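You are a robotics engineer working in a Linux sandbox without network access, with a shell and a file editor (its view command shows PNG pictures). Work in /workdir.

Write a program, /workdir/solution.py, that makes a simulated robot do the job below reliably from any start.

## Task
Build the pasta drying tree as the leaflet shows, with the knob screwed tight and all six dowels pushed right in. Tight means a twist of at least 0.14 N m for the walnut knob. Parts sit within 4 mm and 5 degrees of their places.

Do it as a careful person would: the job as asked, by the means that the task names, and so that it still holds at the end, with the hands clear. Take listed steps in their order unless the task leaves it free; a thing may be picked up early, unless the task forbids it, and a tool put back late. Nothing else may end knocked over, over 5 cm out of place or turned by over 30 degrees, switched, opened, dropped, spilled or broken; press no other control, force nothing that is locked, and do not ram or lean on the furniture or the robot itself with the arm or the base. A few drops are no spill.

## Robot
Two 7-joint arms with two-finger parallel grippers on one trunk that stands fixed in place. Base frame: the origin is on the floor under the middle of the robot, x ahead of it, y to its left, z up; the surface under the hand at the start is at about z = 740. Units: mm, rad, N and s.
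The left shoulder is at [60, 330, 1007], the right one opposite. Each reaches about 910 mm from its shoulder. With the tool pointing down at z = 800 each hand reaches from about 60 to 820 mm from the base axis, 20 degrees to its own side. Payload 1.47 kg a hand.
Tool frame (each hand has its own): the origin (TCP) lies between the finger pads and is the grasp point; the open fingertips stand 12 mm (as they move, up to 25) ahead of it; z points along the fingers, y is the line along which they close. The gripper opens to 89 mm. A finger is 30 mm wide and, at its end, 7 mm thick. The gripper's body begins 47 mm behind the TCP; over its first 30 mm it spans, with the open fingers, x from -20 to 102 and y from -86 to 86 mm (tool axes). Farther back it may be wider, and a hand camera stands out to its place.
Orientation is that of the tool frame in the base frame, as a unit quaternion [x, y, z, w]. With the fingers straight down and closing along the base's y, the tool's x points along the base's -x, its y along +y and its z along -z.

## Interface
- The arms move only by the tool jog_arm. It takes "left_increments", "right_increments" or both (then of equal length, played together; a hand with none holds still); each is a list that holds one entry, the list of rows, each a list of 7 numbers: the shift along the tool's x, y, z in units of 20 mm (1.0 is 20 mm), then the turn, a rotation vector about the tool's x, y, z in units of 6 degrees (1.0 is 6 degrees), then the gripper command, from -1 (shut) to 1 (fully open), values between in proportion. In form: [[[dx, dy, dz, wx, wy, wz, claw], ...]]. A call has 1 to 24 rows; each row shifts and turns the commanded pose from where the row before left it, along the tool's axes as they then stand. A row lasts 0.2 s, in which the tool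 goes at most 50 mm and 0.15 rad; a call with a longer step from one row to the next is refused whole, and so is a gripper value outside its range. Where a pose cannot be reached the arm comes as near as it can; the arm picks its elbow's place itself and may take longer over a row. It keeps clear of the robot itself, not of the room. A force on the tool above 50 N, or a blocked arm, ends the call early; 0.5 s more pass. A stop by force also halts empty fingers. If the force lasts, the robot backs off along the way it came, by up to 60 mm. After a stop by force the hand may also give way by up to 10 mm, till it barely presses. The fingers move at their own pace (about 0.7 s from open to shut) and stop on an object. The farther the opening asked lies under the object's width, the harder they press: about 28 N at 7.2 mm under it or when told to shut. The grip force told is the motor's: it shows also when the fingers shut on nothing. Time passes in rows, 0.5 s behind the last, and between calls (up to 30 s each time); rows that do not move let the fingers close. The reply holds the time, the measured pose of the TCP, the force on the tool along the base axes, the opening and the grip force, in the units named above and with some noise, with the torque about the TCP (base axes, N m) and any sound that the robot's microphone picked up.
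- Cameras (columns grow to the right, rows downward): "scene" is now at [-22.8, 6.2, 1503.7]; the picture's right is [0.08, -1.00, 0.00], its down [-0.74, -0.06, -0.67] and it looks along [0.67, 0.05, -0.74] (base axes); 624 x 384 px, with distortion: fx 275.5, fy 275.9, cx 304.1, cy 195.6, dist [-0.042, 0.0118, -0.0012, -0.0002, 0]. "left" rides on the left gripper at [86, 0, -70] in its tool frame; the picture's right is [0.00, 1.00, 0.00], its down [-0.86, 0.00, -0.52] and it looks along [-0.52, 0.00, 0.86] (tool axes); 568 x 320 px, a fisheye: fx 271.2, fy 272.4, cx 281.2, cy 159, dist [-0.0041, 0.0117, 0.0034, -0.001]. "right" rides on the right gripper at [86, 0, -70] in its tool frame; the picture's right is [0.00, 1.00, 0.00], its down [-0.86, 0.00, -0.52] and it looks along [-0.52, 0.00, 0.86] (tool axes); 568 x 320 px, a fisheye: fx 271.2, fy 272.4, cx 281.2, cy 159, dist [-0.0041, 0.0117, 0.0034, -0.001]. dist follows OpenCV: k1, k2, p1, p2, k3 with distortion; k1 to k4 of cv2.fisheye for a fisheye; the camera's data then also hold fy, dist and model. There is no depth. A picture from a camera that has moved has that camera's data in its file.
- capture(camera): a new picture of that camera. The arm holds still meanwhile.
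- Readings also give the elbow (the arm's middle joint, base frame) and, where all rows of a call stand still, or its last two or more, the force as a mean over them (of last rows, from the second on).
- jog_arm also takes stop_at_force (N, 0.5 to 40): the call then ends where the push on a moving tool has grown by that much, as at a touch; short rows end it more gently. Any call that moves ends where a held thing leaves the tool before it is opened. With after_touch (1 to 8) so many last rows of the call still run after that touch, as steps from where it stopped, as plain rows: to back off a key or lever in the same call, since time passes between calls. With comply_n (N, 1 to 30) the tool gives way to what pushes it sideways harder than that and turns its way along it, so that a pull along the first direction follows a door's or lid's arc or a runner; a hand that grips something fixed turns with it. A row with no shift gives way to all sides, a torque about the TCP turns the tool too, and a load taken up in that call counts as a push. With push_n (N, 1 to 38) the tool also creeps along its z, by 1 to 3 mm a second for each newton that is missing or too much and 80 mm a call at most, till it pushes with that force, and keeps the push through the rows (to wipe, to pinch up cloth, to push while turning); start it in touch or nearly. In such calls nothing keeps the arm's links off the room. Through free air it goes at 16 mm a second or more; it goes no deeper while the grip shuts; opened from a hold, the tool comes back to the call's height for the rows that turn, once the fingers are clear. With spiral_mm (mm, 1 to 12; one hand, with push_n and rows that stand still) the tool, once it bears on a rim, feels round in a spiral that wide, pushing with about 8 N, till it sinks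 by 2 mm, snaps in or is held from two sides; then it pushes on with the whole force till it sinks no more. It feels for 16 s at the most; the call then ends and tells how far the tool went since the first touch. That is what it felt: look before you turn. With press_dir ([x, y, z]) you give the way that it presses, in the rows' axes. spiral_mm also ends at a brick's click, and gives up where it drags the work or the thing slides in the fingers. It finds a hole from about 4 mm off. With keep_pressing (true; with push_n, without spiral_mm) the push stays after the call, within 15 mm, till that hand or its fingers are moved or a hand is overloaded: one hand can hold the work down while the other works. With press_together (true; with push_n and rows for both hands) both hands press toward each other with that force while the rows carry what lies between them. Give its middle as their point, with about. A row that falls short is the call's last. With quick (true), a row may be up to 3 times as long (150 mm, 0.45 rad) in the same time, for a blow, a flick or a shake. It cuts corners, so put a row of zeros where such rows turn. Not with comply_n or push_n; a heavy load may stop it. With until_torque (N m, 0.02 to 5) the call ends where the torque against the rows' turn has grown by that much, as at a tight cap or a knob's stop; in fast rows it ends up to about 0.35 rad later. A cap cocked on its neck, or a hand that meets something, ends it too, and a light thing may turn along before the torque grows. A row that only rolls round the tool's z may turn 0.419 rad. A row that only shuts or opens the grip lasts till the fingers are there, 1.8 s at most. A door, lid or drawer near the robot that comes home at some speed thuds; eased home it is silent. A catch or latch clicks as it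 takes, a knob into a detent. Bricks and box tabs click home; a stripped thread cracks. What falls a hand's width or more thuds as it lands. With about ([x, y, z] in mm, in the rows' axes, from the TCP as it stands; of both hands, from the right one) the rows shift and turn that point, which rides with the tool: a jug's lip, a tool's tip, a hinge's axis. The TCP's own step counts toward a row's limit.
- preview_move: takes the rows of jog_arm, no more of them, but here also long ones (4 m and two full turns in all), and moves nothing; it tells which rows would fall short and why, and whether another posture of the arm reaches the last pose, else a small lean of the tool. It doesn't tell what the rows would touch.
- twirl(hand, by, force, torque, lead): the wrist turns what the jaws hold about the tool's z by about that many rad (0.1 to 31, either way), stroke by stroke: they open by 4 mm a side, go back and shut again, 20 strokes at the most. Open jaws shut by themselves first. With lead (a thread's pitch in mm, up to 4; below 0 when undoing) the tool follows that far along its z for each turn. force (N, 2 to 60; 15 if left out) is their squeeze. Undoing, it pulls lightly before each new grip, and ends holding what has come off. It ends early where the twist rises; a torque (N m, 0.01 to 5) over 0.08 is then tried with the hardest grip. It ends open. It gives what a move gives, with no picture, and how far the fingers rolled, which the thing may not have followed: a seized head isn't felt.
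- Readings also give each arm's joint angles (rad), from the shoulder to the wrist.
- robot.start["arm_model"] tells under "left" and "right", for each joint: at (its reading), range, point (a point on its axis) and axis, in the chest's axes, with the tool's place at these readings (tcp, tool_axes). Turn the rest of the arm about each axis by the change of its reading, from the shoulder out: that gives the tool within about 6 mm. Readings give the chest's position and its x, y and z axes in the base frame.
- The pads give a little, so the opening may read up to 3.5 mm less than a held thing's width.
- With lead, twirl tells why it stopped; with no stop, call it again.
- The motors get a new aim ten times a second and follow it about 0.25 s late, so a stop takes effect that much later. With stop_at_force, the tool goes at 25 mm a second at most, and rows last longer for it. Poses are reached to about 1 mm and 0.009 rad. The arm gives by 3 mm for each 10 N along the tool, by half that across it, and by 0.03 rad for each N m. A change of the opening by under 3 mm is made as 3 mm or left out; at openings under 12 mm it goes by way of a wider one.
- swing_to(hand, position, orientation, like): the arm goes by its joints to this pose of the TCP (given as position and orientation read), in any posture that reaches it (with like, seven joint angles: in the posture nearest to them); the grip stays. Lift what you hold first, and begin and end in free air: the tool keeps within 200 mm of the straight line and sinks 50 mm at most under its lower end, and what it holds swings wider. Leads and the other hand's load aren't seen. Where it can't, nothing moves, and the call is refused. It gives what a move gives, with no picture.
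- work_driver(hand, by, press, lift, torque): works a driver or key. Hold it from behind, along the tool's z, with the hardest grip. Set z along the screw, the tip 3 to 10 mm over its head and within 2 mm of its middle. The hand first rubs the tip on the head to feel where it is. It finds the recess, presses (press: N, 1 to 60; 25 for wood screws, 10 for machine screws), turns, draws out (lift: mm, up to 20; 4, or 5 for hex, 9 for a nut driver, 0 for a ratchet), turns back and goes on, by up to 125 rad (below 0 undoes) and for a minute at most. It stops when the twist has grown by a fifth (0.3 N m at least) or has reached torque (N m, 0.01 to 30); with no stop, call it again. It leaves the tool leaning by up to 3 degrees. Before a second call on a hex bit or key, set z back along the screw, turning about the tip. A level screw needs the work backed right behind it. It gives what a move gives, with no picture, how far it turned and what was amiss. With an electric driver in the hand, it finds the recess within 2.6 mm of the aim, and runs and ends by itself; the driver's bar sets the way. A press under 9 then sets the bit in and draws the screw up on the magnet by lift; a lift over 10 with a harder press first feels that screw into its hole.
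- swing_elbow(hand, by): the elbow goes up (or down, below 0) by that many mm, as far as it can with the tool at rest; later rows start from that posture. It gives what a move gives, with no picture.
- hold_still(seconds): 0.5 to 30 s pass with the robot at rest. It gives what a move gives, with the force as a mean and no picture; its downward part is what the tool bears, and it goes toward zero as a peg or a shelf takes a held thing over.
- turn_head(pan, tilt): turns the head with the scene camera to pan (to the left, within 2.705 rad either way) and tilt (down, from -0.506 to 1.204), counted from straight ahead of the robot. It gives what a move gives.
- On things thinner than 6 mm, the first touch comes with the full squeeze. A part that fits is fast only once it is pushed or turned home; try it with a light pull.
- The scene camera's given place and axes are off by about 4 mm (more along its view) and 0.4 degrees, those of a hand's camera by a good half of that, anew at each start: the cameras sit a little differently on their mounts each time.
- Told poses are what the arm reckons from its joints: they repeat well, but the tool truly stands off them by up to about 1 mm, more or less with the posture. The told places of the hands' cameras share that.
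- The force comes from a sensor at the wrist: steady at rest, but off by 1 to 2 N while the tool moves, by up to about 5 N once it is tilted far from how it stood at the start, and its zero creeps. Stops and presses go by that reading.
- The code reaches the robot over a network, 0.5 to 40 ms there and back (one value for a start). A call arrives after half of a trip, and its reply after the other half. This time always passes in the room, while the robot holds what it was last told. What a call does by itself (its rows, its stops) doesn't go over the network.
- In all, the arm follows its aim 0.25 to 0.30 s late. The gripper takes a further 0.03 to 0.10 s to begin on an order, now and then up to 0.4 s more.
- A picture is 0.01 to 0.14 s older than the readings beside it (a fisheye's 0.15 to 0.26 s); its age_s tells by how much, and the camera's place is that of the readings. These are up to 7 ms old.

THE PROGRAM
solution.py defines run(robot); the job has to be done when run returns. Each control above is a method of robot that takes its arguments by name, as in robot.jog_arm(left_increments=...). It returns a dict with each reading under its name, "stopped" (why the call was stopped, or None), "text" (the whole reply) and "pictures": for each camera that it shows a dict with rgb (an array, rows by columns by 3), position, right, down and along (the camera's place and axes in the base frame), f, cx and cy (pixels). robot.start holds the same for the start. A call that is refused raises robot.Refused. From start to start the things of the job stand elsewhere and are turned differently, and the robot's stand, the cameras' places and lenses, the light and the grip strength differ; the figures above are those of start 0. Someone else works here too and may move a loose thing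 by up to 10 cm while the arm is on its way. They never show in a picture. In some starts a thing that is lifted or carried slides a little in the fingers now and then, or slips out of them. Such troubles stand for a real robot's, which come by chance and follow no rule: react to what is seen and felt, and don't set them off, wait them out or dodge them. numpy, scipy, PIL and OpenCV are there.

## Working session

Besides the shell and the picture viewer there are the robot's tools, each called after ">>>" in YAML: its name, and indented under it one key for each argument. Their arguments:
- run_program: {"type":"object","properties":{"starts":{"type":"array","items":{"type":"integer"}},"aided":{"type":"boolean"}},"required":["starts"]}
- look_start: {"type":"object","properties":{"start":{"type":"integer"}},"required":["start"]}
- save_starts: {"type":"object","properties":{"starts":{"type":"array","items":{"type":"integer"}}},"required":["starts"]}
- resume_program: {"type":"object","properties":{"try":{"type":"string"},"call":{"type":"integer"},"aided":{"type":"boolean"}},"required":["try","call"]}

Start 0 reads:
clock: 0.0
left_position: [493.0, 433.6, 994.5]
left_orientation: [0.0, 1.0, 0.0, 0.0]
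left_wrist_force: [0.0, 0.0, 0.0]
left_moment: [0.0, 0.0, 0.0]
left_gripper_width: 88.8
left_gripper_force: 0.1
left_joint angles: [-1.494, -0.271, 1.155, 2.063, 0.265, 1.203, 2.691]
left_elbow: [104.1, 269.1, 1295.0]
right_position: [450.8, -104.7, 1036.3]
right_orientation: [0.0, 1.0, 0.0, 0.0]
right_wrist_force: [0.0, 0.0, 0.0]
right_moment: [0.0, 0.0, 0.0]
right_gripper_width: 88.8
right_gripper_force: 0.0
right_joint angles: [0.538, -0.094, -0.014, 1.946, -0.002, 1.29, -2.618]
right_elbow: [81.0, -318.3, 1304.1]
chest position: [0.1, -0.0, 1007.0]
chest axes: [[1.0, -0.0002, 0.0], [0.0002, 1.0, 0.0], [0.0, 0.0, 1.0]]
head pan, tilt: [0.077, 0.841]
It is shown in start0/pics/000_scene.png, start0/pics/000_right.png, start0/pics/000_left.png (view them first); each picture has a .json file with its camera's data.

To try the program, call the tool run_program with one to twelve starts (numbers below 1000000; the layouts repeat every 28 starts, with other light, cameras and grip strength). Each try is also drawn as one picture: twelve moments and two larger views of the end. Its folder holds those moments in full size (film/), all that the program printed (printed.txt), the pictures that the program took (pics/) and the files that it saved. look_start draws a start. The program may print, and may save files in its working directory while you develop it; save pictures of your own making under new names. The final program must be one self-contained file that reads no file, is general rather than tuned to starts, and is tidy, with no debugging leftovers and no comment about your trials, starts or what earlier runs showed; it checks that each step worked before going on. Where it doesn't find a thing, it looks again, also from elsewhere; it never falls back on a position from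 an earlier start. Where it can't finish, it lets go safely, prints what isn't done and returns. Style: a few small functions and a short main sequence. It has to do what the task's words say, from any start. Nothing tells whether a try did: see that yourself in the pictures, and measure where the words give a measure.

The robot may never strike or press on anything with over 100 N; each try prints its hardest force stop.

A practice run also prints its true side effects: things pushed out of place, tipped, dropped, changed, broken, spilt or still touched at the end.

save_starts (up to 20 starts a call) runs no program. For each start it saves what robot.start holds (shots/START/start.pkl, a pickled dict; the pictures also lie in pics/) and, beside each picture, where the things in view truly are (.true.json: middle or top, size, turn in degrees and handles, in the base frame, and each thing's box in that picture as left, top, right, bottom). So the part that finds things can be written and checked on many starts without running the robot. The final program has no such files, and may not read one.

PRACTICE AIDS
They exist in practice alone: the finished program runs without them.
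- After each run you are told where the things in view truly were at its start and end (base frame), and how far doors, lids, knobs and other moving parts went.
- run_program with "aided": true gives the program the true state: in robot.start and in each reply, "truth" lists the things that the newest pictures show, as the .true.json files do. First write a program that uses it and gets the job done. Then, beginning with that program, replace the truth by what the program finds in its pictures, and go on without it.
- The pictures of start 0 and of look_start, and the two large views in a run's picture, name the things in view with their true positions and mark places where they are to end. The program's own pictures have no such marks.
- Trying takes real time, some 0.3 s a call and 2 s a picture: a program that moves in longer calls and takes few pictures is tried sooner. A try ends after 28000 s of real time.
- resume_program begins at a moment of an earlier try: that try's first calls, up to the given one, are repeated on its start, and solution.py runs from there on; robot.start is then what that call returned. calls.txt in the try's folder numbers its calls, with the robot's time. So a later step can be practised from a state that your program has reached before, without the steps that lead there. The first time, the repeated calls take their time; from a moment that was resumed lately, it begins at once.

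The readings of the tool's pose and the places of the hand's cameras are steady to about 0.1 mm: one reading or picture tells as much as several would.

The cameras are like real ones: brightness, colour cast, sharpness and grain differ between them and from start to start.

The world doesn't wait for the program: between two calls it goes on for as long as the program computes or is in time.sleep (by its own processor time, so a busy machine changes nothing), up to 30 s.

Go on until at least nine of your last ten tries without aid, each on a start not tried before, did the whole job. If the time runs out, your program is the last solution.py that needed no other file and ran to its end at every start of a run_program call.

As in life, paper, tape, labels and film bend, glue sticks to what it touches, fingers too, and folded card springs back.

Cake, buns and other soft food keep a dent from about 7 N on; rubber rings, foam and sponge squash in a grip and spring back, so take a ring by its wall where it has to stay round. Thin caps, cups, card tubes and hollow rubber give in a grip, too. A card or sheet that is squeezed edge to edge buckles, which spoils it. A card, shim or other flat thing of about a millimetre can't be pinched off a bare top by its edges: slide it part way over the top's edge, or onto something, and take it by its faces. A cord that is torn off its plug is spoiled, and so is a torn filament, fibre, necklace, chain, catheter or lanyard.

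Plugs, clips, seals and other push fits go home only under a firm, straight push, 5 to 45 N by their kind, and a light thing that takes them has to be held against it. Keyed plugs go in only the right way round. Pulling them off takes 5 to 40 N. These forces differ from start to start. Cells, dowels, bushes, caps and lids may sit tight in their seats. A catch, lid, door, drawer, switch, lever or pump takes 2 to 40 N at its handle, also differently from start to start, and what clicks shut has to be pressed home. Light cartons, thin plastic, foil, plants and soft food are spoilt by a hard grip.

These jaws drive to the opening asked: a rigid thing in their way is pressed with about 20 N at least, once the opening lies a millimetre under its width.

```bash
cd /workdir; ls -laR . | head -50; cat start0/pics/*.json; nproc; free -g; python3 -c "import cv2,scipy,numpy;print(cv2.__version__,scipy.__version__,numpy.__version__)"
```

```text
.:
total 16
drwxr-xr-x  4 agent agent 4096 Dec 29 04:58 .
drwxr-xr-x 22 root  root  4096 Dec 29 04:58 ..
drwxr-xr-x  2 agent agent 4096 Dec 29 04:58 pics
drwxr-xr-x  3 agent agent 4096 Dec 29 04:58 start0

./pics:
total 8
drwxr-xr-x 2 agent agent 4096 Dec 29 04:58 .
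drwxr-xr-x 4 agent agent 4096 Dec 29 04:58 ..

./start0:
total 12
drwxr-xr-x 3 agent agent 4096 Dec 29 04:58 .
drwxr-xr-x 4 agent agent 4096 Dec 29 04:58 ..
drwxr-xr-x 2 agent agent 4096 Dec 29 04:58 pics

./start0/pics:
total 860
drwxr-xr-x 2 agent agent   4096 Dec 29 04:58 .
drwxr-xr-x 3 agent agent   4096 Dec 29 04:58 ..
-rw-r--r-- 1 agent agent    268 Jan  1  1970 000_left.json
-rw-r--r-- 1 agent agent 245063 Jan  1  1970 000_left.png
-rw-r--r-- 1 agent agent    261 Jan  1  1970 000_right.json
-rw-r--r-- 1 agent agent 290038 Jan  1  1970 000_right.png
-rw-r--r-- 1 agent agent    273 Jan  1  1970 000_scene.json
-rw-r--r-- 1 agent agent 323225 Jan  1  1970 000_scene.png
{"position": [406.1, 433.9, 1064.1], "right": [0.0005, 1.0, 0.0001], "down": [0.856, -0.0005, 0.5169], "along": [0.5169, -0.0002, -0.856], "f": 271.2, "cx": 281.2, "cy": 159.0, "fy": 272.4, "dist": [-0.0041, 0.0117, 0.0034, -0.001], "model": "fisheye", "age_s": 0.204}{"position": [365.0, -104.7, 1107.2], "right": [0.0001, 1.0, -0.0], "down": [0.856, 0.0001, 0.517], "along": [0.517, -0.0, -0.856], "f": 271.2, "cx": 281.2, "cy": 159.0, "fy": 272.4, "dist": [-0.0041, 0.0117, 0.0034, -0.001], "model": "fisheye", "age_s": 0.198}{"position": [-22.8, 6.2, 1503.7], "right": [0.0766, -0.9971, 0.0], "down": [-0.7428, -0.0571, -0.6671], "along": [0.6652, 0.0511, -0.7449], "f": 275.5, "cx": 304.1, "cy": 195.6, "fy": 275.9, "dist": [-0.042, 0.0118, -0.0012, -0.0002, 0], "model": "radial", "age_s": 0.033}2
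               total        used        free      shared  buff/cache   available
Mem:               3           0           3           0           0           3
Swap:              0           0           0
4.12.0 1.16.1 2.3.5
```

View /workdir/start0/pics/000_scene.png

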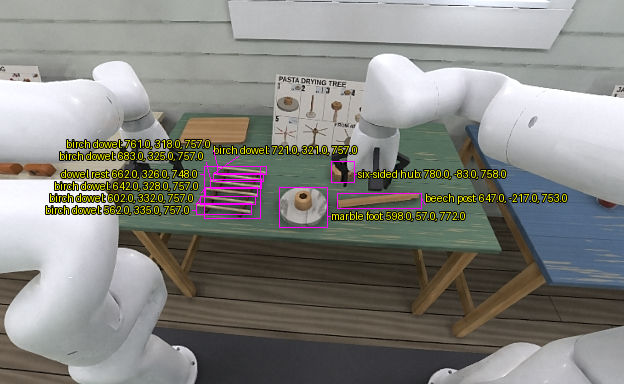

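View /workdir/start0/pics/000_right.png

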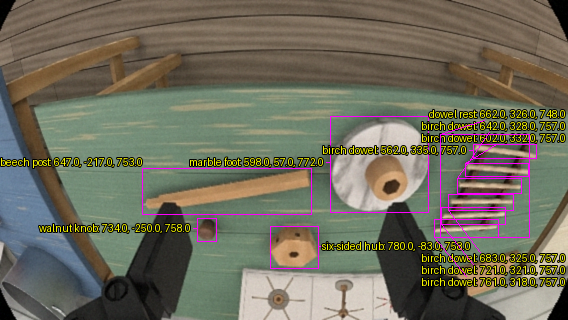

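View /workdir/start0/pics/000_left.png

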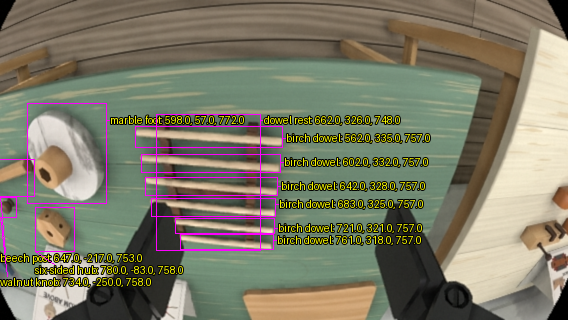

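>>> save_starts:
  starts: [0,1,2,3,4,5,6,7,8,9,10,11,12,13]

```text
shots/0: start.pkl, pics/000_scene.true.json, pics/000_right.true.json, pics/000_left.true.json
shots/1: start.pkl, pics/000_scene.true.json, pics/000_right.true.json, pics/000_left.true.json
shots/2: start.pkl, pics/000_scene.true.json, pics/000_right.true.json, pics/000_left.true.json
shots/3: start.pkl, pics/000_scene.true.json, pics/000_right.true.json, pics/000_left.true.json
shots/4: start.pkl, pics/000_scene.true.json, pics/000_right.true.json, pics/000_left.true.json
shots/5: start.pkl, pics/000_scene.true.json, pics/000_right.true.json, pics/000_left.true.json
shots/6: start.pkl, pics/000_scene.true.json, pics/000_right.true.json, pics/000_left.true.json
shots/7: start.pkl, pics/000_scene.true.json, pics/000_right.true.json, pics/000_left.true.json
shots/8: start.pkl, pics/000_scene.true.json, pics/000_right.true.json, pics/000_left.true.json
shots/9: start.pkl, pics/000_scene.true.json, pics/000_right.true.json, pics/000_left.true.json
shots/10: start.pkl, pics/000_scene.true.json, pics/000_right.true.json, pics/000_left.true.json
shots/11: start.pkl, pics/000_scene.true.json, pics/000_right.true.json, pics/000_left.true.json
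shots/12: start.pkl, pics/000_scene.true.json, pics/000_right.true.json, pics/000_left.true.json
shots/13: start.pkl, pics/000_scene.true.json, pics/000_right.true.json, pics/000_left.true.json
```

```bash
cd /workdir; ls -R shots/0; cat shots/0/pics/000_scene.true.json; echo; cat shots/0/pics/000_right.true.json; echo; python3 -c "
import pickle
d=pickle.load(open('shots/0/start.pkl','rb'))
for k,v in d.items():
    if k=='pictures':
        for c,p in v.items(): print(c,{a:(b.shape if hasattr(b,'shape') and a=='rgb' else b) for a,b in p.items()})
    else: print(k,':',v)
"
```

```text
shots/0:
pics
start.pkl

shots/0/pics:
000_left.json
000_left.png
000_left.true.json
000_right.json
000_right.png
000_right.true.json
000_scene.json
000_scene.png
000_scene.true.json
{"time_s": 0.0, "things": [{"name": "marble foot", "centre": [598.0, 57.0, 772.0], "size": [170.0, 170.0, 64.0], "yaw": -100.0, "tilt": 0, "foot_top_z": [740.0, 804.0], "box": [279, 187, 327, 227]}, {"name": "beech post", "centre": [647.0, -217.0, 753.0], "size": [26.0, 30.0, 316.0], "yaw": 102.0, "tilt": 90, "foot_top_z": [740.0, 766.0], "box": [337, 193, 421, 208]}, {"name": "six-sided hub", "centre": [780.0, -83.0, 758.0], "size": [80.0, 92.0, 36.0], "yaw": 51.0, "tilt": 0, "foot_top_z": [740.0, 776.0], "box": [331, 161, 354, 182]}, {"name": "birch dowel", "centre": [562.0, 335.0, 757.0], "size": [10.0, 10.0, 200.0], "yaw": -5.0, "tilt": 90, "foot_top_z": [751.0, 763.0], "box": [196, 203, 251, 214]}, {"name": "birch dowel", "centre": [602.0, 332.0, 757.0], "size": [10.0, 10.0, 200.0], "yaw": -5.0, "tilt": 90, "foot_top_z": [751.0, 763.0], "box": [200, 196, 255, 204]}, {"name": "birch dowel", "centre": [642.0, 328.0, 757.0], "size": [10.0, 10.0, 200.0], "yaw": -5.0, "tilt": 90, "foot_top_z": [751.0, 763.0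], "box": [205, 187, 257, 196]}, {"name": "birch dowel", "centre": [683.0, 325.0, 757.0], "size": [10.0, 10.0, 200.0], "yaw": 175.0, "tilt": 90, "foot_top_z": [751.0, 763.0], "box": [210, 179, 261, 188]}, {"name": "birch dowel", "centre": [721.0, 321.0, 757.0], "size": [10.0, 10.0, 200.0], "yaw": -5.0, "tilt": 90, "foot_top_z": [751.0, 763.0], "box": [213, 173, 263, 181]}, {"name": "birch dowel", "centre": [761.0, 318.0, 757.0], "size": [10.0, 10.0, 200.0], "yaw": -5.0, "tilt": 90, "foot_top_z": [751.0, 763.0], "box": [217, 166, 266, 174]}, {"name": "walnut knob", "centre": [734.0, -250.0, 758.0], "size": [34.0, 34.0, 36.0], "yaw": -46.0, "tilt": 0, "foot_top_z": [740.0, 776.0]}, {"name": "dowel rest", "centre": [662.0, 326.0, 748.0], "size": [138.0, 236.0, 17.0], "yaw": -95.0, "tilt": 0, "foot_top_z": [740.0, 757.0], "box": [204, 166, 260, 218]}]}
{"time_s": 0.0, "things": [{"name": "marble foot", "centre": [598.0, 57.0, 772.0], "size": [170.0, 170.0, 64.0], "yaw": -100.0, "tilt": 0, "foot_top_z": [740.0, 804.0], "box": [330, 116, 428, 212]}, {"name": "beech post", "centre": [647.0, -217.0, 753.0], "size": [26.0, 30.0, 316.0], "yaw": 102.0, "tilt": 90, "foot_top_z": [740.0, 766.0], "box": [142, 168, 311, 214]}, {"name": "six-sided hub", "centre": [780.0, -83.0, 758.0], "size": [80.0, 92.0, 36.0], "yaw": 51.0, "tilt": 0, "foot_top_z": [740.0, 776.0], "box": [270, 226, 318, 268]}, {"name": "birch dowel", "centre": [562.0, 335.0, 757.0], "size": [10.0, 10.0, 200.0], "yaw": -5.0, "tilt": 90, "foot_top_z": [751.0, 763.0], "box": [473, 144, 536, 158]}, {"name": "birch dowel", "centre": [602.0, 332.0, 757.0], "size": [10.0, 10.0, 200.0], "yaw": -5.0, "tilt": 90, "foot_top_z": [751.0, 763.0], "box": [465, 163, 528, 176]}, {"name": "birch dowel", "centre": [642.0, 328.0, 757.0],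 "size": [10.0, 10.0, 200.0], "yaw": -5.0, "tilt": 90, "foot_top_z": [751.0, 763.0], "box": [457, 178, 521, 193]}, {"name": "birch dowel", "centre": [683.0, 325.0, 757.0], "size": [10.0, 10.0, 200.0], "yaw": 175.0, "tilt": 90, "foot_top_z": [751.0, 763.0], "box": [448, 194, 513, 210]}, {"name": "birch dowel", "centre": [721.0, 321.0, 757.0], "size": [10.0, 10.0, 200.0], "yaw": -5.0, "tilt": 90, "foot_top_z": [751.0, 763.0], "box": [441, 207, 505, 224]}, {"name": "birch dowel", "centre": [761.0, 318.0, 757.0], "size": [10.0, 10.0, 200.0], "yaw": -5.0, "tilt": 90, "foot_top_z": [751.0, 763.0], "box": [434, 219, 498, 237]}, {"name": "walnut knob", "centre": [734.0, -250.0, 758.0], "size": [34.0, 34.0, 36.0], "yaw": -46.0, "tilt": 0, "foot_top_z": [740.0, 776.0], "box": [197, 218, 216, 241]}, {"name": "dowel rest", "centre": [662.0, 326.0, 748.0], "size": [138.0, 236.0, 17.0], "yaw": -95.0, "tilt": 0, "foot_top_z": [740.0, 757.0], "box": [440, 134, 529, 237]}]}
stopped : None
text : clock: 0.0
left_position: [493.0, 433.6, 994.5]
left_orientation: [0.0, 1.0, 0.0, 0.0]
left_wrist_force: [0.0, 0.0, 0.0]
left_moment: [0.0, 0.0, 0.0]
left_gripper_width: 88.8
left_gripper_force: 0.1
left_joint angles: [-1.494, -0.271, 1.155, 2.063, 0.265, 1.203, 2.691]
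left_elbow: [104.1, 269.1, 1295.0]
right_position: [450.8, -104.7, 1036.3]
right_orientation: [0.0, 1.0, 0.0, 0.0]
right_wrist_force: [0.0, 0.0, 0.0]
right_moment: [0.0, 0.0, 0.0]
right_gripper_width: 88.8
right_gripper_force: 0.0
right_joint angles: [0.538, -0.094, -0.014, 1.946, -0.002, 1.29, -2.618]
right_elbow: [81.0, -318.3, 1304.1]
chest position: [0.1, -0.0, 1007.0]
chest axes: [[1.0, -0.0002, 0.0], [0.0002, 1.0, 0.0], [0.0, 0.0, 1.0]]
head pan, tilt: [0.077, 0.841]
clock : 0.0
left_position : [493.0, 433.6, 994.5]
left_orientation : [0.0, 1.0, 0.0, 0.0]
left_wrist_force : [0.0, 0.0, 0.0]
left_moment : [0.0, 0.0, 0.0]
left_gripper_width : 88.8
left_gripper_force : 0.1
left_joint angles : [-1.494, -0.271, 1.155, 2.063, 0.265, 1.203, 2.691]
left_elbow : [104.1, 269.1, 1295.0]
right_position : [450.8, -104.7, 1036.3]
right_orientation : [0.0, 1.0, 0.0, 0.0]
right_wrist_force : [0.0, 0.0, 0.0]
right_moment : [0.0, 0.0, 0.0]
right_gripper_width : 88.8
right_gripper_force : 0.0
right_joint angles : [0.538, -0.094, -0.014, 1.946, -0.002, 1.29, -2.618]
right_elbow : [81.0, -318.3, 1304.1]
chest position : [0.1, -0.0, 1007.0]
chest axes : [[1.0, -0.0002, 0.0], [0.0002, 1.0, 0.0], [0.0, 0.0, 1.0]]
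head pan, tilt : [0.077, 0.841]
scene {'position': array([ -22.8,    6.2, 1503.7]), 'right': array([ 0.0766, -0.9971,  0.    ]), 'down': array([-0.7428, -0.0571, -0.6671]), 'along': array([ 0.6652,  0.0511, -0.7449]), 'f': 275.5, 'cx': 304.1, 'cy': 195.6, 'fy': 275.9, 'dist': array([-0.042 ,  0.0118, -0.0012, -0.0002,  0.    ]), 'model': 'radial', 'age_s': 0.033, 'rgb': (384, 624, 3)}
right {'position': array([ 365. , -104.7, 1107.2]), 'right': array([ 1.e-04,  1.e+00, -0.e+00]), 'down': array([8.56e-01, 1.00e-04, 5.17e-01]), 'along': array([ 0.517, -0.   , -0.856]), 'f': 271.2, 'cx': 281.2, 'cy': 159.0, 'fy': 272.4, 'dist': array([-0.0041,  0.0117,  0.0034, -0.001 ]), 'model': 'fisheye', 'age_s': 0.198, 'rgb': (320, 568, 3)}
left {'position': array([ 406.1,  433.9, 1064.1]), 'right': array([5.e-04, 1.e+00, 1.e-04]), 'down': array([ 8.560e-01, -5.000e-04,  5.169e-01]), 'along': array([ 5.169e-01, -2.000e-04, -8.560e-01]), 'f': 271.2, 'cx': 281.2, 'cy': 159.0, 'fy': 272.4, 'dist': array([-0.0041,  0.0117,  0.0034, -0.001 ]), 'model': 'fisheye', 'age_s': 0.204, 'rgb': (320, 568, 3)}
arm_model : {'left': {'at': [-1.49418, -0.27053, 1.15611, 2.0628, 0.26546, 1.20236, 2.692], 'range': [[-3.05433, 3.05433], [-2.02458, 2.05949], [-3.05433, 3.05433], [-0.05236, 3.15905], [-3.05433, 3.05433], [-1.65806, 3.10669], [-3.05433, 3.05433]], 'point': [[60.0, 330.0, 0.0], [60.0, 330.0, 0.0], [54.0, 251.9, 282.3], [103.5, 268.6, 288.0], [424.3, 400.9, 234.4], [424.3, 400.9, 234.4], [492.8, 433.9, 137.4]], 'axis': [[0.0, 0.0, -1.0], [-0.9971, 0.0765, 0.0], [0.0204, 0.2664, -0.9636], [-0.3343, 0.9102, 0.2445], [-0.8402, -0.4054, 0.3603], [-0.4346, 0.9006, -0.0001], [0.0, 0.0001, 1.0]], 'slides': [False, False, False, False, False, False, False], 'tcp': [492.8, 433.9, -12.4], 'tool_axes': [[-1.0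, 0.0, 0.0], [0.0, 1.0, -0.0001], [0.0, -0.0001, -1.0]]}, 'right': {'at': [0.53791, -0.09495, -0.01414, 1.94639, -0.00157, 1.28997, -2.61782], 'range': [[-3.05433, 3.05433], [-2.02458, 2.05949], [-3.05433, 3.05433], [-0.05236, 3.15905], [-3.05433, 3.05433], [-1.65806, 3.10669], [-3.05433, 3.05433]], 'point': [[60.0, -330.0, 0.0], [60.0, -330.0, 0.0], [36.1, -344.2, 291.7], [81.4, -318.1, 296.7], [384.9, -142.7, 276.2], [384.9, -142.7, 276.2], [450.8, -104.7, 179.2]], 'axis': [[0.0, 0.0, 1.0], [-0.5123, 0.8588, 0.0], [-0.0814, -0.0486, 0.9955], [-0.5002, 0.8659, 0.0013], [0.8318, 0.481, -0.277], [-0.5006, 0.8657, -0.0002], [0.0003, -0.0001, -1.0]], 'slides': [False, False, False, False, False, False, False], 'tcp': [450.8, -104.7, 29.4], 'tool_axes': [[-1.0, -0.0005, -0.0003], [-0.0005, 1.0, -0.0001], [0.0003, -0.0001, -1.0]]}}
```

>>> save_starts:
  starts: [14,15,16,17,18,19,20,21,22,23,24,25,26,27]

```text
shots/14: start.pkl, pics/000_scene.true.json, pics/000_right.true.json, pics/000_left.true.json
shots/15: start.pkl, pics/000_scene.true.json, pics/000_right.true.json, pics/000_left.true.json
shots/16: start.pkl, pics/000_scene.true.json, pics/000_right.true.json, pics/000_left.true.json
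shots/17: start.pkl, pics/000_scene.true.json, pics/000_right.true.json, pics/000_left.true.json
shots/18: start.pkl, pics/000_scene.true.json, pics/000_right.true.json, pics/000_left.true.json
shots/19: start.pkl, pics/000_scene.true.json, pics/000_right.true.json, pics/000_left.true.json
shots/20: start.pkl, pics/000_scene.true.json, pics/000_right.true.json, pics/000_left.true.json
shots/21: start.pkl, pics/000_scene.true.json, pics/000_right.true.json, pics/000_left.true.json
shots/22: start.pkl, pics/000_scene.true.json, pics/000_right.true.json, pics/000_left.true.json
shots/23: start.pkl, pics/000_scene.true.json, pics/000_right.true.json, pics/000_left.true.json
shots/24: start.pkl, pics/000_scene.true.json, pics/000_right.true.json, pics/000_left.true.json
shots/25: start.pkl, pics/000_scene.true.json, pics/000_right.true.json, pics/000_left.true.json
shots/26: start.pkl, pics/000_scene.true.json, pics/000_right.true.json, pics/000_left.true.json
shots/27: start.pkl, pics/000_scene.true.json, pics/000_right.true.json, pics/000_left.true.json
```

```bash
cd /workdir; mkdir -p dev; cat > dev/lay.py <<'E'
import json,glob,pickle
import numpy as np
for s in range(28):
    d=pickle.load(open(f'shots/{s}/start.pkl','rb'))
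    th={}
    dw=[]
    for c in ['scene','left','right']:
        for t in json.load(open(f'shots/{s}/pics/000_{c}.true.json'))['things']:
            if 'dowel' in t['name'] and 'rest' not in t['name']:
                if t['centre'] not in [x['centre'] for x in dw]: dw.append(t)
            else: th[t['name']]=t
    print(s,'L',d['left_position'],'R',d['right_position'],d['head pan, tilt'], d['chest position'])
    for n,t in th.items(): print('    ',n,t['centre'],t['size'],t['yaw'],t['tilt'])
    print('     dowels',len(dw),[(t['centre'],t['yaw']) for t in dw[:1]], dw[0]['size'])
E
python3 dev/lay.py
python3 -c "
from PIL import Image
for k in range(2):
  W=Image.new('RGB',(624*3,384*5))
  for i in range(14):
    W.paste(Image.open(f'shots/{i+14*k}/pics/000_scene.png'),(624*(i%3),384*(i//3)))
  W.save(f'dev/scenes{k}.png')
"
```

```text
0 L [493.0, 433.6, 994.5] R [450.8, -104.7, 1036.3] [0.077, 0.841] [0.1, -0.0, 1007.0]
     marble foot [598.0, 57.0, 772.0] [170.0, 170.0, 64.0] -100.0 0
     beech post [647.0, -217.0, 753.0] [26.0, 30.0, 316.0] 102.0 90
     six-sided hub [780.0, -83.0, 758.0] [80.0, 92.0, 36.0] 51.0 0
     walnut knob [734.0, -250.0, 758.0] [34.0, 34.0, 36.0] -46.0 0
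     dowel rest [662.0, 326.0, 748.0] [138.0, 236.0, 17.0] -95.0 0
     dowels 6 [([562.0, 335.0, 757.0], -5.0)] [10.0, 10.0, 200.0]
1 L [322.0, 632.9, 1087.4] R [433.2, -163.1, 1033.0] [-0.112, 0.846] [-0.0, -0.2, 1007.1]
     marble foot [739.0, -99.0, 772.0] [170.0, 170.0, 64.0] -106.0 0
     beech post [605.0, -378.0, 753.0] [26.0, 30.0, 316.0] 99.0 90
     six-sided hub [538.0, -117.0, 758.0] [80.0, 92.0, 36.0] 71.0 0
     walnut knob [687.0, -361.0, 758.0] [34.0, 34.0, 36.0] -29.0 0
     dowels 6 [([569.0, 215.0, 757.0], 18.0)] [10.0, 10.0, 200.0]
2 L [404.4, 224.4, 1066.2] R [559.6, -221.1, 992.0] [-0.185, 0.942] [-0.1, 0.0, 1006.9]
     marble foot [627.0, -56.0, 772.0] [170.0, 170.0, 64.0] -87.0 0
     beech post [610.0, -445.0, 753.0] [26.0, 30.0, 316.0] 108.0 90
     six-sided hub [760.0, -340.0, 758.0] [80.0, 92.0, 36.0] 20.0 0
     walnut knob [748.0, -191.0, 758.0] [34.0, 34.0, 36.0] 55.0 0
     dowel rest [598.0, 191.0, 748.0] [138.0, 236.0, 17.0] -79.0 0
     dowels 6 [([499.0, 172.0, 757.0], 11.0)] [10.0, 10.0, 200.0]
3 L [437.8, 151.0, 1032.1] R [419.7, -194.3, 1085.8] [-0.222, 0.869] [-0.1, -0.1, 1007.0]
     marble foot [626.0, -81.0, 772.0] [170.0, 170.0, 64.0] 169.0 0
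     beech post [596.0, -411.0, 753.0] [26.0, 30.0, 316.0] 73.0 90
     six-sided hub [736.0, -305.0, 758.0] [80.0, 92.0, 36.0] -71.0 0
     walnut knob [695.0, -418.0, 758.0] [34.0, 34.0, 36.0] -162.0 0
     dowel rest [643.0, 173.0, 748.0] [138.0, 236.0, 17.0] -101.0 0
     dowels 6 [([544.0, 193.0, 757.0], -11.0)] [10.0, 10.0, 200.0]
4 L [418.9, 196.6, 1061.2] R [451.7, -102.0, 992.3] [-0.159, 0.906] [0.1, -0.1, 1006.9]
     marble foot [590.0, -36.0, 772.0] [170.0, 170.0, 64.0] 173.0 0
     beech post [438.0, -254.0, 753.0] [26.0, 30.0, 316.0] 87.0 90
     six-sided hub [601.0, -215.0, 758.0] [80.0, 92.0, 36.0] -16.0 0
     walnut knob [726.0, -320.0, 758.0] [34.0, 34.0, 36.0] 82.0 0
     dowel rest [615.0, 223.0, 748.0] [138.0, 236.0, 17.0] -110.0 0
     dowels 6 [([520.0, 258.0, 757.0], -20.0)] [10.0, 10.0, 200.0]
5 L [409.3, 215.5, 1098.3] R [450.7, -106.5, 1025.5] [-0.016, 0.85] [-0.2, -0.1, 1007.0]
     marble foot [673.0, -29.0, 772.0] [170.0, 170.0, 64.0] 128.0 0
     beech post [501.0, -276.0, 753.0] [26.0, 30.0, 316.0] 84.0 90
     six-sided hub [668.0, -355.0, 758.0] [80.0, 92.0, 36.0] 6.0 0
     walnut knob [770.0, -211.0, 758.0] [34.0, 34.0, 36.0] 47.0 0
     dowel rest [638.0, 258.0, 748.0] [138.0, 236.0, 17.0] -75.0 0
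     dowels 6 [([541.0, 233.0, 757.0], 15.0)] [10.0, 10.0, 200.0]
6 L [460.4, 365.6, 1017.8] R [386.4, -64.0, 1079.2] [-0.01, 0.899] [0.2, -0.2, 1007.0]
     marble foot [607.0, -19.0, 772.0] [170.0, 170.0, 64.0] 12.0 0
     beech post [441.0, -352.0, 753.0] [26.0, 30.0, 316.0] 89.0 90
     six-sided hub [681.0, -181.0, 758.0] [80.0, 92.0, 36.0] 93.0 0
     walnut knob [710.0, -279.0, 758.0] [34.0, 34.0, 36.0] -157.0 0
     dowel rest [537.0, 283.0, 748.0] [138.0, 236.0, 17.0] -100.0 0
     dowels 6 [([438.0, 300.0, 757.0], -10.0)] [10.0, 10.0, 200.0]
7 L [392.2, 369.3, 1098.2] R [462.3, -3.1, 1025.7] [0.232, 0.934] [0.1, 0.0, 1006.9]
     marble foot [688.0, 64.0, 772.0] [170.0, 170.0, 64.0] 154.0 0
     beech post [420.0, -115.0, 753.0] [26.0, 30.0, 316.0] 89.0 90
     six-sided hub [469.0, 153.0, 758.0] [80.0, 92.0, 36.0] -175.0 0
     walnut knob [622.0, -250.0, 758.0] [34.0, 34.0, 36.0] 87.0 0
     dowel rest [655.0, 375.0, 748.0] [138.0, 236.0, 17.0] -120.0 0
     dowels 6 [([568.0, 425.0, 757.0], -30.0)] [10.0, 10.0, 200.0]
8 L [279.3, 665.2, 1019.4] R [456.9, -74.9, 1032.2] [0.075, 0.876] [0.0, -0.0, 1007.0]
     marble foot [604.0, 85.0, 772.0] [170.0, 170.0, 64.0] -55.0 0
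     beech post [498.0, -207.0, 753.0] [26.0, 30.0, 316.0] 80.0 90
     six-sided hub [654.0, -344.0, 758.0] [80.0, 92.0, 36.0] 112.0 0
     walnut knob [708.0, -247.0, 758.0] [34.0, 34.0, 36.0] -85.0 0
     dowels 6 [([506.0, 342.0, 757.0], 10.0)] [10.0, 10.0, 200.0]
9 L [458.7, 249.7, 1070.8] R [436.9, -153.2, 1001.8] [-0.201, 0.874] [0.0, 0.1, 1007.1]
     marble foot [612.0, -107.0, 772.0] [170.0, 170.0, 64.0] -119.0 0
     beech post [480.0, -441.0, 753.0] [26.0, 30.0, 316.0] 79.0 90
     six-sided hub [659.0, -292.0, 758.0] [80.0, 92.0, 36.0] 10.0 0
     walnut knob [773.0, -355.0, 758.0] [34.0, 34.0, 36.0] -78.0 0
     dowel rest [610.0, 166.0, 748.0] [138.0, 236.0, 17.0] -85.0 0
     dowels 6 [([510.0, 157.0, 757.0], 5.0)] [10.0, 10.0, 200.0]
10 L [442.1, 229.9, 998.9] R [445.0, -127.2, 1044.1] [-0.134, 0.944] [0.1, 0.0, 1007.1]
     marble foot [435.0, 24.0, 772.0] [170.0, 170.0, 64.0] 3.0 0
     beech post [469.0, -276.0, 753.0] [26.0, 30.0, 316.0] 101.0 90
     six-sided hub [684.0, -312.0, 758.0] [80.0, 92.0, 36.0] -122.0 0
     walnut knob [643.0, -43.0, 758.0] [34.0, 34.0, 36.0] -173.0 0
     dowel rest [541.0, 258.0, 748.0] [138.0, 236.0, 17.0] -121.0 0
     dowels 6 [([455.0, 311.0, 757.0], -31.0)] [10.0, 10.0, 200.0]
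11 L [444.1, 130.2, 1036.0] R [586.6, -309.7, 1008.8] [-0.211, 0.881] [0.2, -0.1, 1007.2]
     marble foot [682.0, -94.0, 772.0] [170.0, 170.0, 64.0] 9.0 0
     beech post [549.0, -405.0, 753.0] [26.0, 30.0, 316.0] 98.0 90
     six-sided hub [685.0, -339.0, 758.0] [80.0, 92.0, 36.0] 51.0 0
     walnut knob [708.0, -475.0, 758.0] [34.0, 34.0, 36.0] -35.0 0
     dowel rest [599.0, 154.0, 748.0] [138.0, 236.0, 17.0] -83.0 0
     dowels 6 [([499.0, 142.0, 757.0], 7.0)] [10.0, 10.0, 200.0]
12 L [429.9, 170.8, 1019.9] R [432.3, -164.7, 1026.5] [-0.297, 0.902] [-0.0, -0.1, 1007.1]
     marble foot [581.0, -96.0, 772.0] [170.0, 170.0, 64.0] -84.0 0
     beech post [487.0, -430.0, 753.0] [26.0, 30.0, 316.0] 77.0 90
     six-sided hub [723.0, -420.0, 758.0] [80.0, 92.0, 36.0] 137.0 0
     walnut knob [649.0, -524.0, 758.0] [34.0, 34.0, 36.0] -122.0 0
     dowel rest [544.0, 162.0, 748.0] [138.0, 236.0, 17.0] -94.0 0
     dowels 6 [([444.0, 169.0, 757.0], -4.0)] [10.0, 10.0, 200.0]
13 L [346.7, 610.1, 1020.6] R [425.3, -182.9, 1043.8] [-0.058, 0.848] [-0.1, -0.1, 1007.1]
     marble foot [696.0, -80.0, 772.0] [170.0, 170.0, 64.0] 127.0 0
     beech post [529.0, -310.0, 753.0] [26.0, 30.0, 316.0] 89.0 90
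     six-sided hub [675.0, -335.0, 758.0] [80.0, 92.0, 36.0] -120.0 0
     walnut knob [656.0, -451.0, 758.0] [34.0, 34.0, 36.0] 4.0 0
     dowels 6 [([603.0, 267.0, 757.0], -34.0)] [10.0, 10.0, 200.0]
14 L [382.1, 261.4, 1063.4] R [450.1, -105.6, 1024.3] [-0.105, 0.862] [-0.0, -0.2, 1007.0]
     marble foot [596.0, 9.0, 772.0] [170.0, 170.0, 64.0] -104.0 0
     beech post [556.0, -374.0, 753.0] [26.0, 30.0, 316.0] 67.0 90
     six-sided hub [737.0, -206.0, 758.0] [80.0, 92.0, 36.0] -56.0 0
     walnut knob [770.0, -377.0, 758.0] [34.0, 34.0, 36.0] -100.0 0
     dowel rest [681.0, 256.0, 748.0] [138.0, 236.0, 17.0] -88.0 0
     dowels 6 [([581.0, 251.0, 757.0], 2.0)] [10.0, 10.0, 200.0]
15 L [409.9, 215.1, 1084.6] R [431.2, -168.1, 998.0] [-0.185, 0.894] [-0.1, 0.1, 1007.2]
     marble foot [630.0, -87.0, 772.0] [170.0, 170.0, 64.0] -62.0 0
     beech post [471.0, -321.0, 753.0] [26.0, 30.0, 316.0] 95.0 90
     six-sided hub [564.0, -530.0, 758.0] [80.0, 92.0, 36.0] -3.0 0
     walnut knob [751.0, -356.0, 758.0] [34.0, 34.0, 36.0] 76.0 0
     dowel rest [536.0, 224.0, 748.0] [138.0, 236.0, 17.0] -88.0 0
     dowels 6 [([435.0, 220.0, 757.0], 2.0)] [10.0, 10.0, 200.0]
16 L [445.4, 673.1, 1038.5] R [368.2, -134.2, 1078.7] [-0.143, 0.848] [0.1, -0.2, 1007.0]
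     marble foot [706.0, -69.0, 772.0] [170.0, 170.0, 64.0] -128.0 0
     beech post [533.0, -404.0, 753.0] [26.0, 30.0, 316.0] 79.0 90
     six-sided hub [740.0, -495.0, 758.0] [80.0, 92.0, 36.0] -125.0 0
     walnut knob [674.0, -312.0, 758.0] [34.0, 34.0, 36.0] 106.0 0
     dowels 6 [([568.0, 175.0, 757.0], 1.0)] [10.0, 10.0, 200.0]
17 L [402.7, 229.1, 1097.0] R [490.9, -100.6, 1047.0] [0.014, 0.787] [-0.0, 0.0, 1006.9]
     marble foot [827.0, -46.0, 772.0] [170.0, 170.0, 64.0] 100.0 0
     beech post [590.0, -317.0, 753.0] [26.0, 30.0, 316.0] 85.0 90
     six-sided hub [650.0, -22.0, 758.0] [80.0, 92.0, 36.0] 177.0 0
     walnut knob [700.0, -442.0, 758.0] [34.0, 34.0, 36.0] 90.0 0
     dowel rest [680.0, 274.0, 748.0] [138.0, 236.0, 17.0] -119.0 0
     dowels 6 [([592.0, 323.0, 757.0], -29.0)] [10.0, 10.0, 200.0]
18 L [450.9, 286.1, 1005.7] R [451.3, -103.6, 1029.6] [-0.072, 0.876] [0.1, -0.1, 1006.9]
     marble foot [639.0, 23.0, 772.0] [170.0, 170.0, 64.0] -70.0 0
     beech post [464.0, -226.0, 753.0] [26.0, 30.0, 316.0] 101.0 90
     six-sided hub [589.0, -276.0, 758.0] [80.0, 92.0, 36.0] -160.0 0
     walnut knob [676.0, -218.0, 758.0] [34.0, 34.0, 36.0] 0.0 0
     dowel rest [640.0, 289.0, 748.0] [138.0, 236.0, 17.0] -80.0 0
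     dowels 6 [([541.0, 271.0, 757.0], 10.0)] [10.0, 10.0, 200.0]
19 L [410.8, 213.2, 1051.3] R [423.2, -187.4, 1015.3] [-0.129, 0.916] [-0.1, 0.0, 1007.1]
     marble foot [607.0, -128.0, 772.0] [170.0, 170.0, 64.0] 149.0 0
     beech post [428.0, -379.0, 753.0] [26.0, 30.0, 316.0] 78.0 90
     six-sided hub [659.0, -445.0, 758.0] [80.0, 92.0, 36.0] -6.0 0
     walnut knob [553.0, -343.0, 758.0] [34.0, 34.0, 36.0] -6.0 0
     dowel rest [524.0, 225.0, 748.0] [138.0, 236.0, 17.0] -110.0 0
     dowels 6 [([429.0, 259.0, 757.0], -20.0)] [10.0, 10.0, 200.0]
20 L [431.3, 168.6, 1033.1] R [359.2, -155.6, 1089.5] [-0.326, 0.869] [0.0, 0.0, 1007.0]
     marble foot [674.0, -326.0, 772.0] [170.0, 170.0, 64.0] 149.0 0
     beech post [487.0, -472.0, 753.0] [26.0, 30.0, 316.0] 81.0 90
     six-sided hub [565.0, -44.0, 758.0] [80.0, 92.0, 36.0] -176.0 0
     walnut knob [573.0, -503.0, 758.0] [34.0, 34.0, 36.0] 112.0 0
     dowel rest [643.0, 135.0, 748.0] [138.0, 236.0, 17.0] -89.0 0
     dowels 6 [([543.0, 133.0, 757.0], 1.0)] [10.0, 10.0, 200.0]
21 L [396.1, 355.9, 1040.4] R [457.2, -71.0, 1039.2] [0.091, 0.857] [-0.2, 0.0, 1007.0]
     marble foot [721.0, 88.0, 772.0] [170.0, 170.0, 64.0] 94.0 0
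     beech post [544.0, -147.0, 753.0] [26.0, 30.0, 316.0] 94.0 90
     six-sided hub [529.0, 88.0, 758.0] [80.0, 92.0, 36.0] 53.0 0
     walnut knob [773.0, -74.0, 758.0] [34.0, 34.0, 36.0] 150.0 0
     dowel rest [633.0, 319.0, 748.0] [138.0, 236.0, 17.0] -101.0 0
     dowels 6 [([534.0, 339.0, 757.0], -11.0)] [10.0, 10.0, 200.0]
22 L [461.3, 654.4, 1081.6] R [403.7, -225.7, 1088.5] [-0.288, 0.848] [0.0, -0.0, 1007.1]
     marble foot [631.0, -133.0, 772.0] [170.0, 170.0, 64.0] 2.0 0
     beech post [514.0, -429.0, 753.0] [26.0, 30.0, 316.0] 85.0 90
     six-sided hub [824.0, -470.0, 758.0] [80.0, 92.0, 36.0] 147.0 0
     walnut knob [795.0, -150.0, 758.0] [34.0, 34.0, 36.0] 71.0 0
     dowels 6 [([542.0, 140.0, 757.0], 5.0)] [10.0, 10.0, 200.0]
23 L [334.4, 622.1, 1008.8] R [436.3, -154.4, 1013.1] [-0.019, 0.674] [-0.0, 0.0, 1007.0]
     marble foot [638.0, -68.0, 772.0] [170.0, 170.0, 64.0] 80.0 0
     beech post [615.0, -399.0, 753.0] [26.0, 30.0, 316.0] 96.0 90
     six-sided hub [799.0, -289.0, 758.0] [80.0, 92.0, 36.0] 104.0 0
     walnut knob [808.0, -101.0, 758.0] [34.0, 34.0, 36.0] 39.0 0
     dowels 6 [([561.0, 250.0, 757.0], -8.0)] [10.0, 10.0, 200.0]
24 L [432.2, 249.9, 1000.3] R [388.8, -49.5, 1089.1] [0.035, 0.942] [0.0, 0.1, 1007.0]
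     marble foot [592.0, 73.0, 772.0] [170.0, 170.0, 64.0] 88.0 0
     beech post [404.0, -187.0, 753.0] [26.0, 30.0, 316.0] 101.0 90
     six-sided hub [613.0, -372.0, 758.0] [80.0, 92.0, 36.0] -153.0 0
     walnut knob [574.0, -178.0, 758.0] [34.0, 34.0, 36.0] -106.0 0
     dowel rest [555.0, 341.0, 748.0] [138.0, 236.0, 17.0] -87.0 0
     dowels 6 [([454.0, 335.0, 757.0], 3.0)] [10.0, 10.0, 200.0]
25 L [309.8, 643.5, 1037.1] R [448.1, -114.3, 1012.5] [0.061, 0.784] [0.0, 0.1, 1007.0]
     marble foot [597.0, -4.0, 772.0] [170.0, 170.0, 64.0] 90.0 0
     beech post [508.0, -266.0, 753.0] [26.0, 30.0, 316.0] 89.0 90
     six-sided hub [605.0, -356.0, 758.0] [80.0, 92.0, 36.0] -143.0 0
     walnut knob [776.0, -285.0, 758.0] [34.0, 34.0, 36.0] -31.0 0
     dowels 6 [([500.0, 234.0, 757.0], 32.0)] [10.0, 10.0, 200.0]
26 L [368.5, 279.9, 1092.3] R [378.9, -101.5, 1092.0] [-0.087, 0.852] [-0.1, 0.2, 1006.9]
     marble foot [675.0, 24.0, 772.0] [170.0, 170.0, 64.0] -24.0 0
     beech post [474.0, -307.0, 753.0] [26.0, 30.0, 316.0] 95.0 90
     six-sided hub [651.0, -200.0, 758.0] [80.0, 92.0, 36.0] 152.0 0
     walnut knob [701.0, -356.0, 758.0] [34.0, 34.0, 36.0] 126.0 0
     dowels 6 [([562.0, 270.0, 757.0], 20.0)] [10.0, 10.0, 200.0]
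27 L [440.3, 302.1, 1017.4] R [456.4, -76.6, 1022.4] [0.063, 0.831] [-0.0, -0.1, 1007.2]
     marble foot [658.0, 36.0, 772.0] [170.0, 170.0, 64.0] -50.0 0
     beech post [599.0, -266.0, 753.0] [26.0, 30.0, 316.0] 86.0 90
     six-sided hub [812.0, -196.0, 758.0] [80.0, 92.0, 36.0] 115.0 0
     walnut knob [694.0, -339.0, 758.0] [34.0, 34.0, 36.0] 163.0 0
     dowel rest [690.0, 336.0, 748.0] [138.0, 236.0, 17.0] -73.0 0
     dowels 6 [([594.0, 306.0, 757.0], 17.0)] [10.0, 10.0, 200.0]
```

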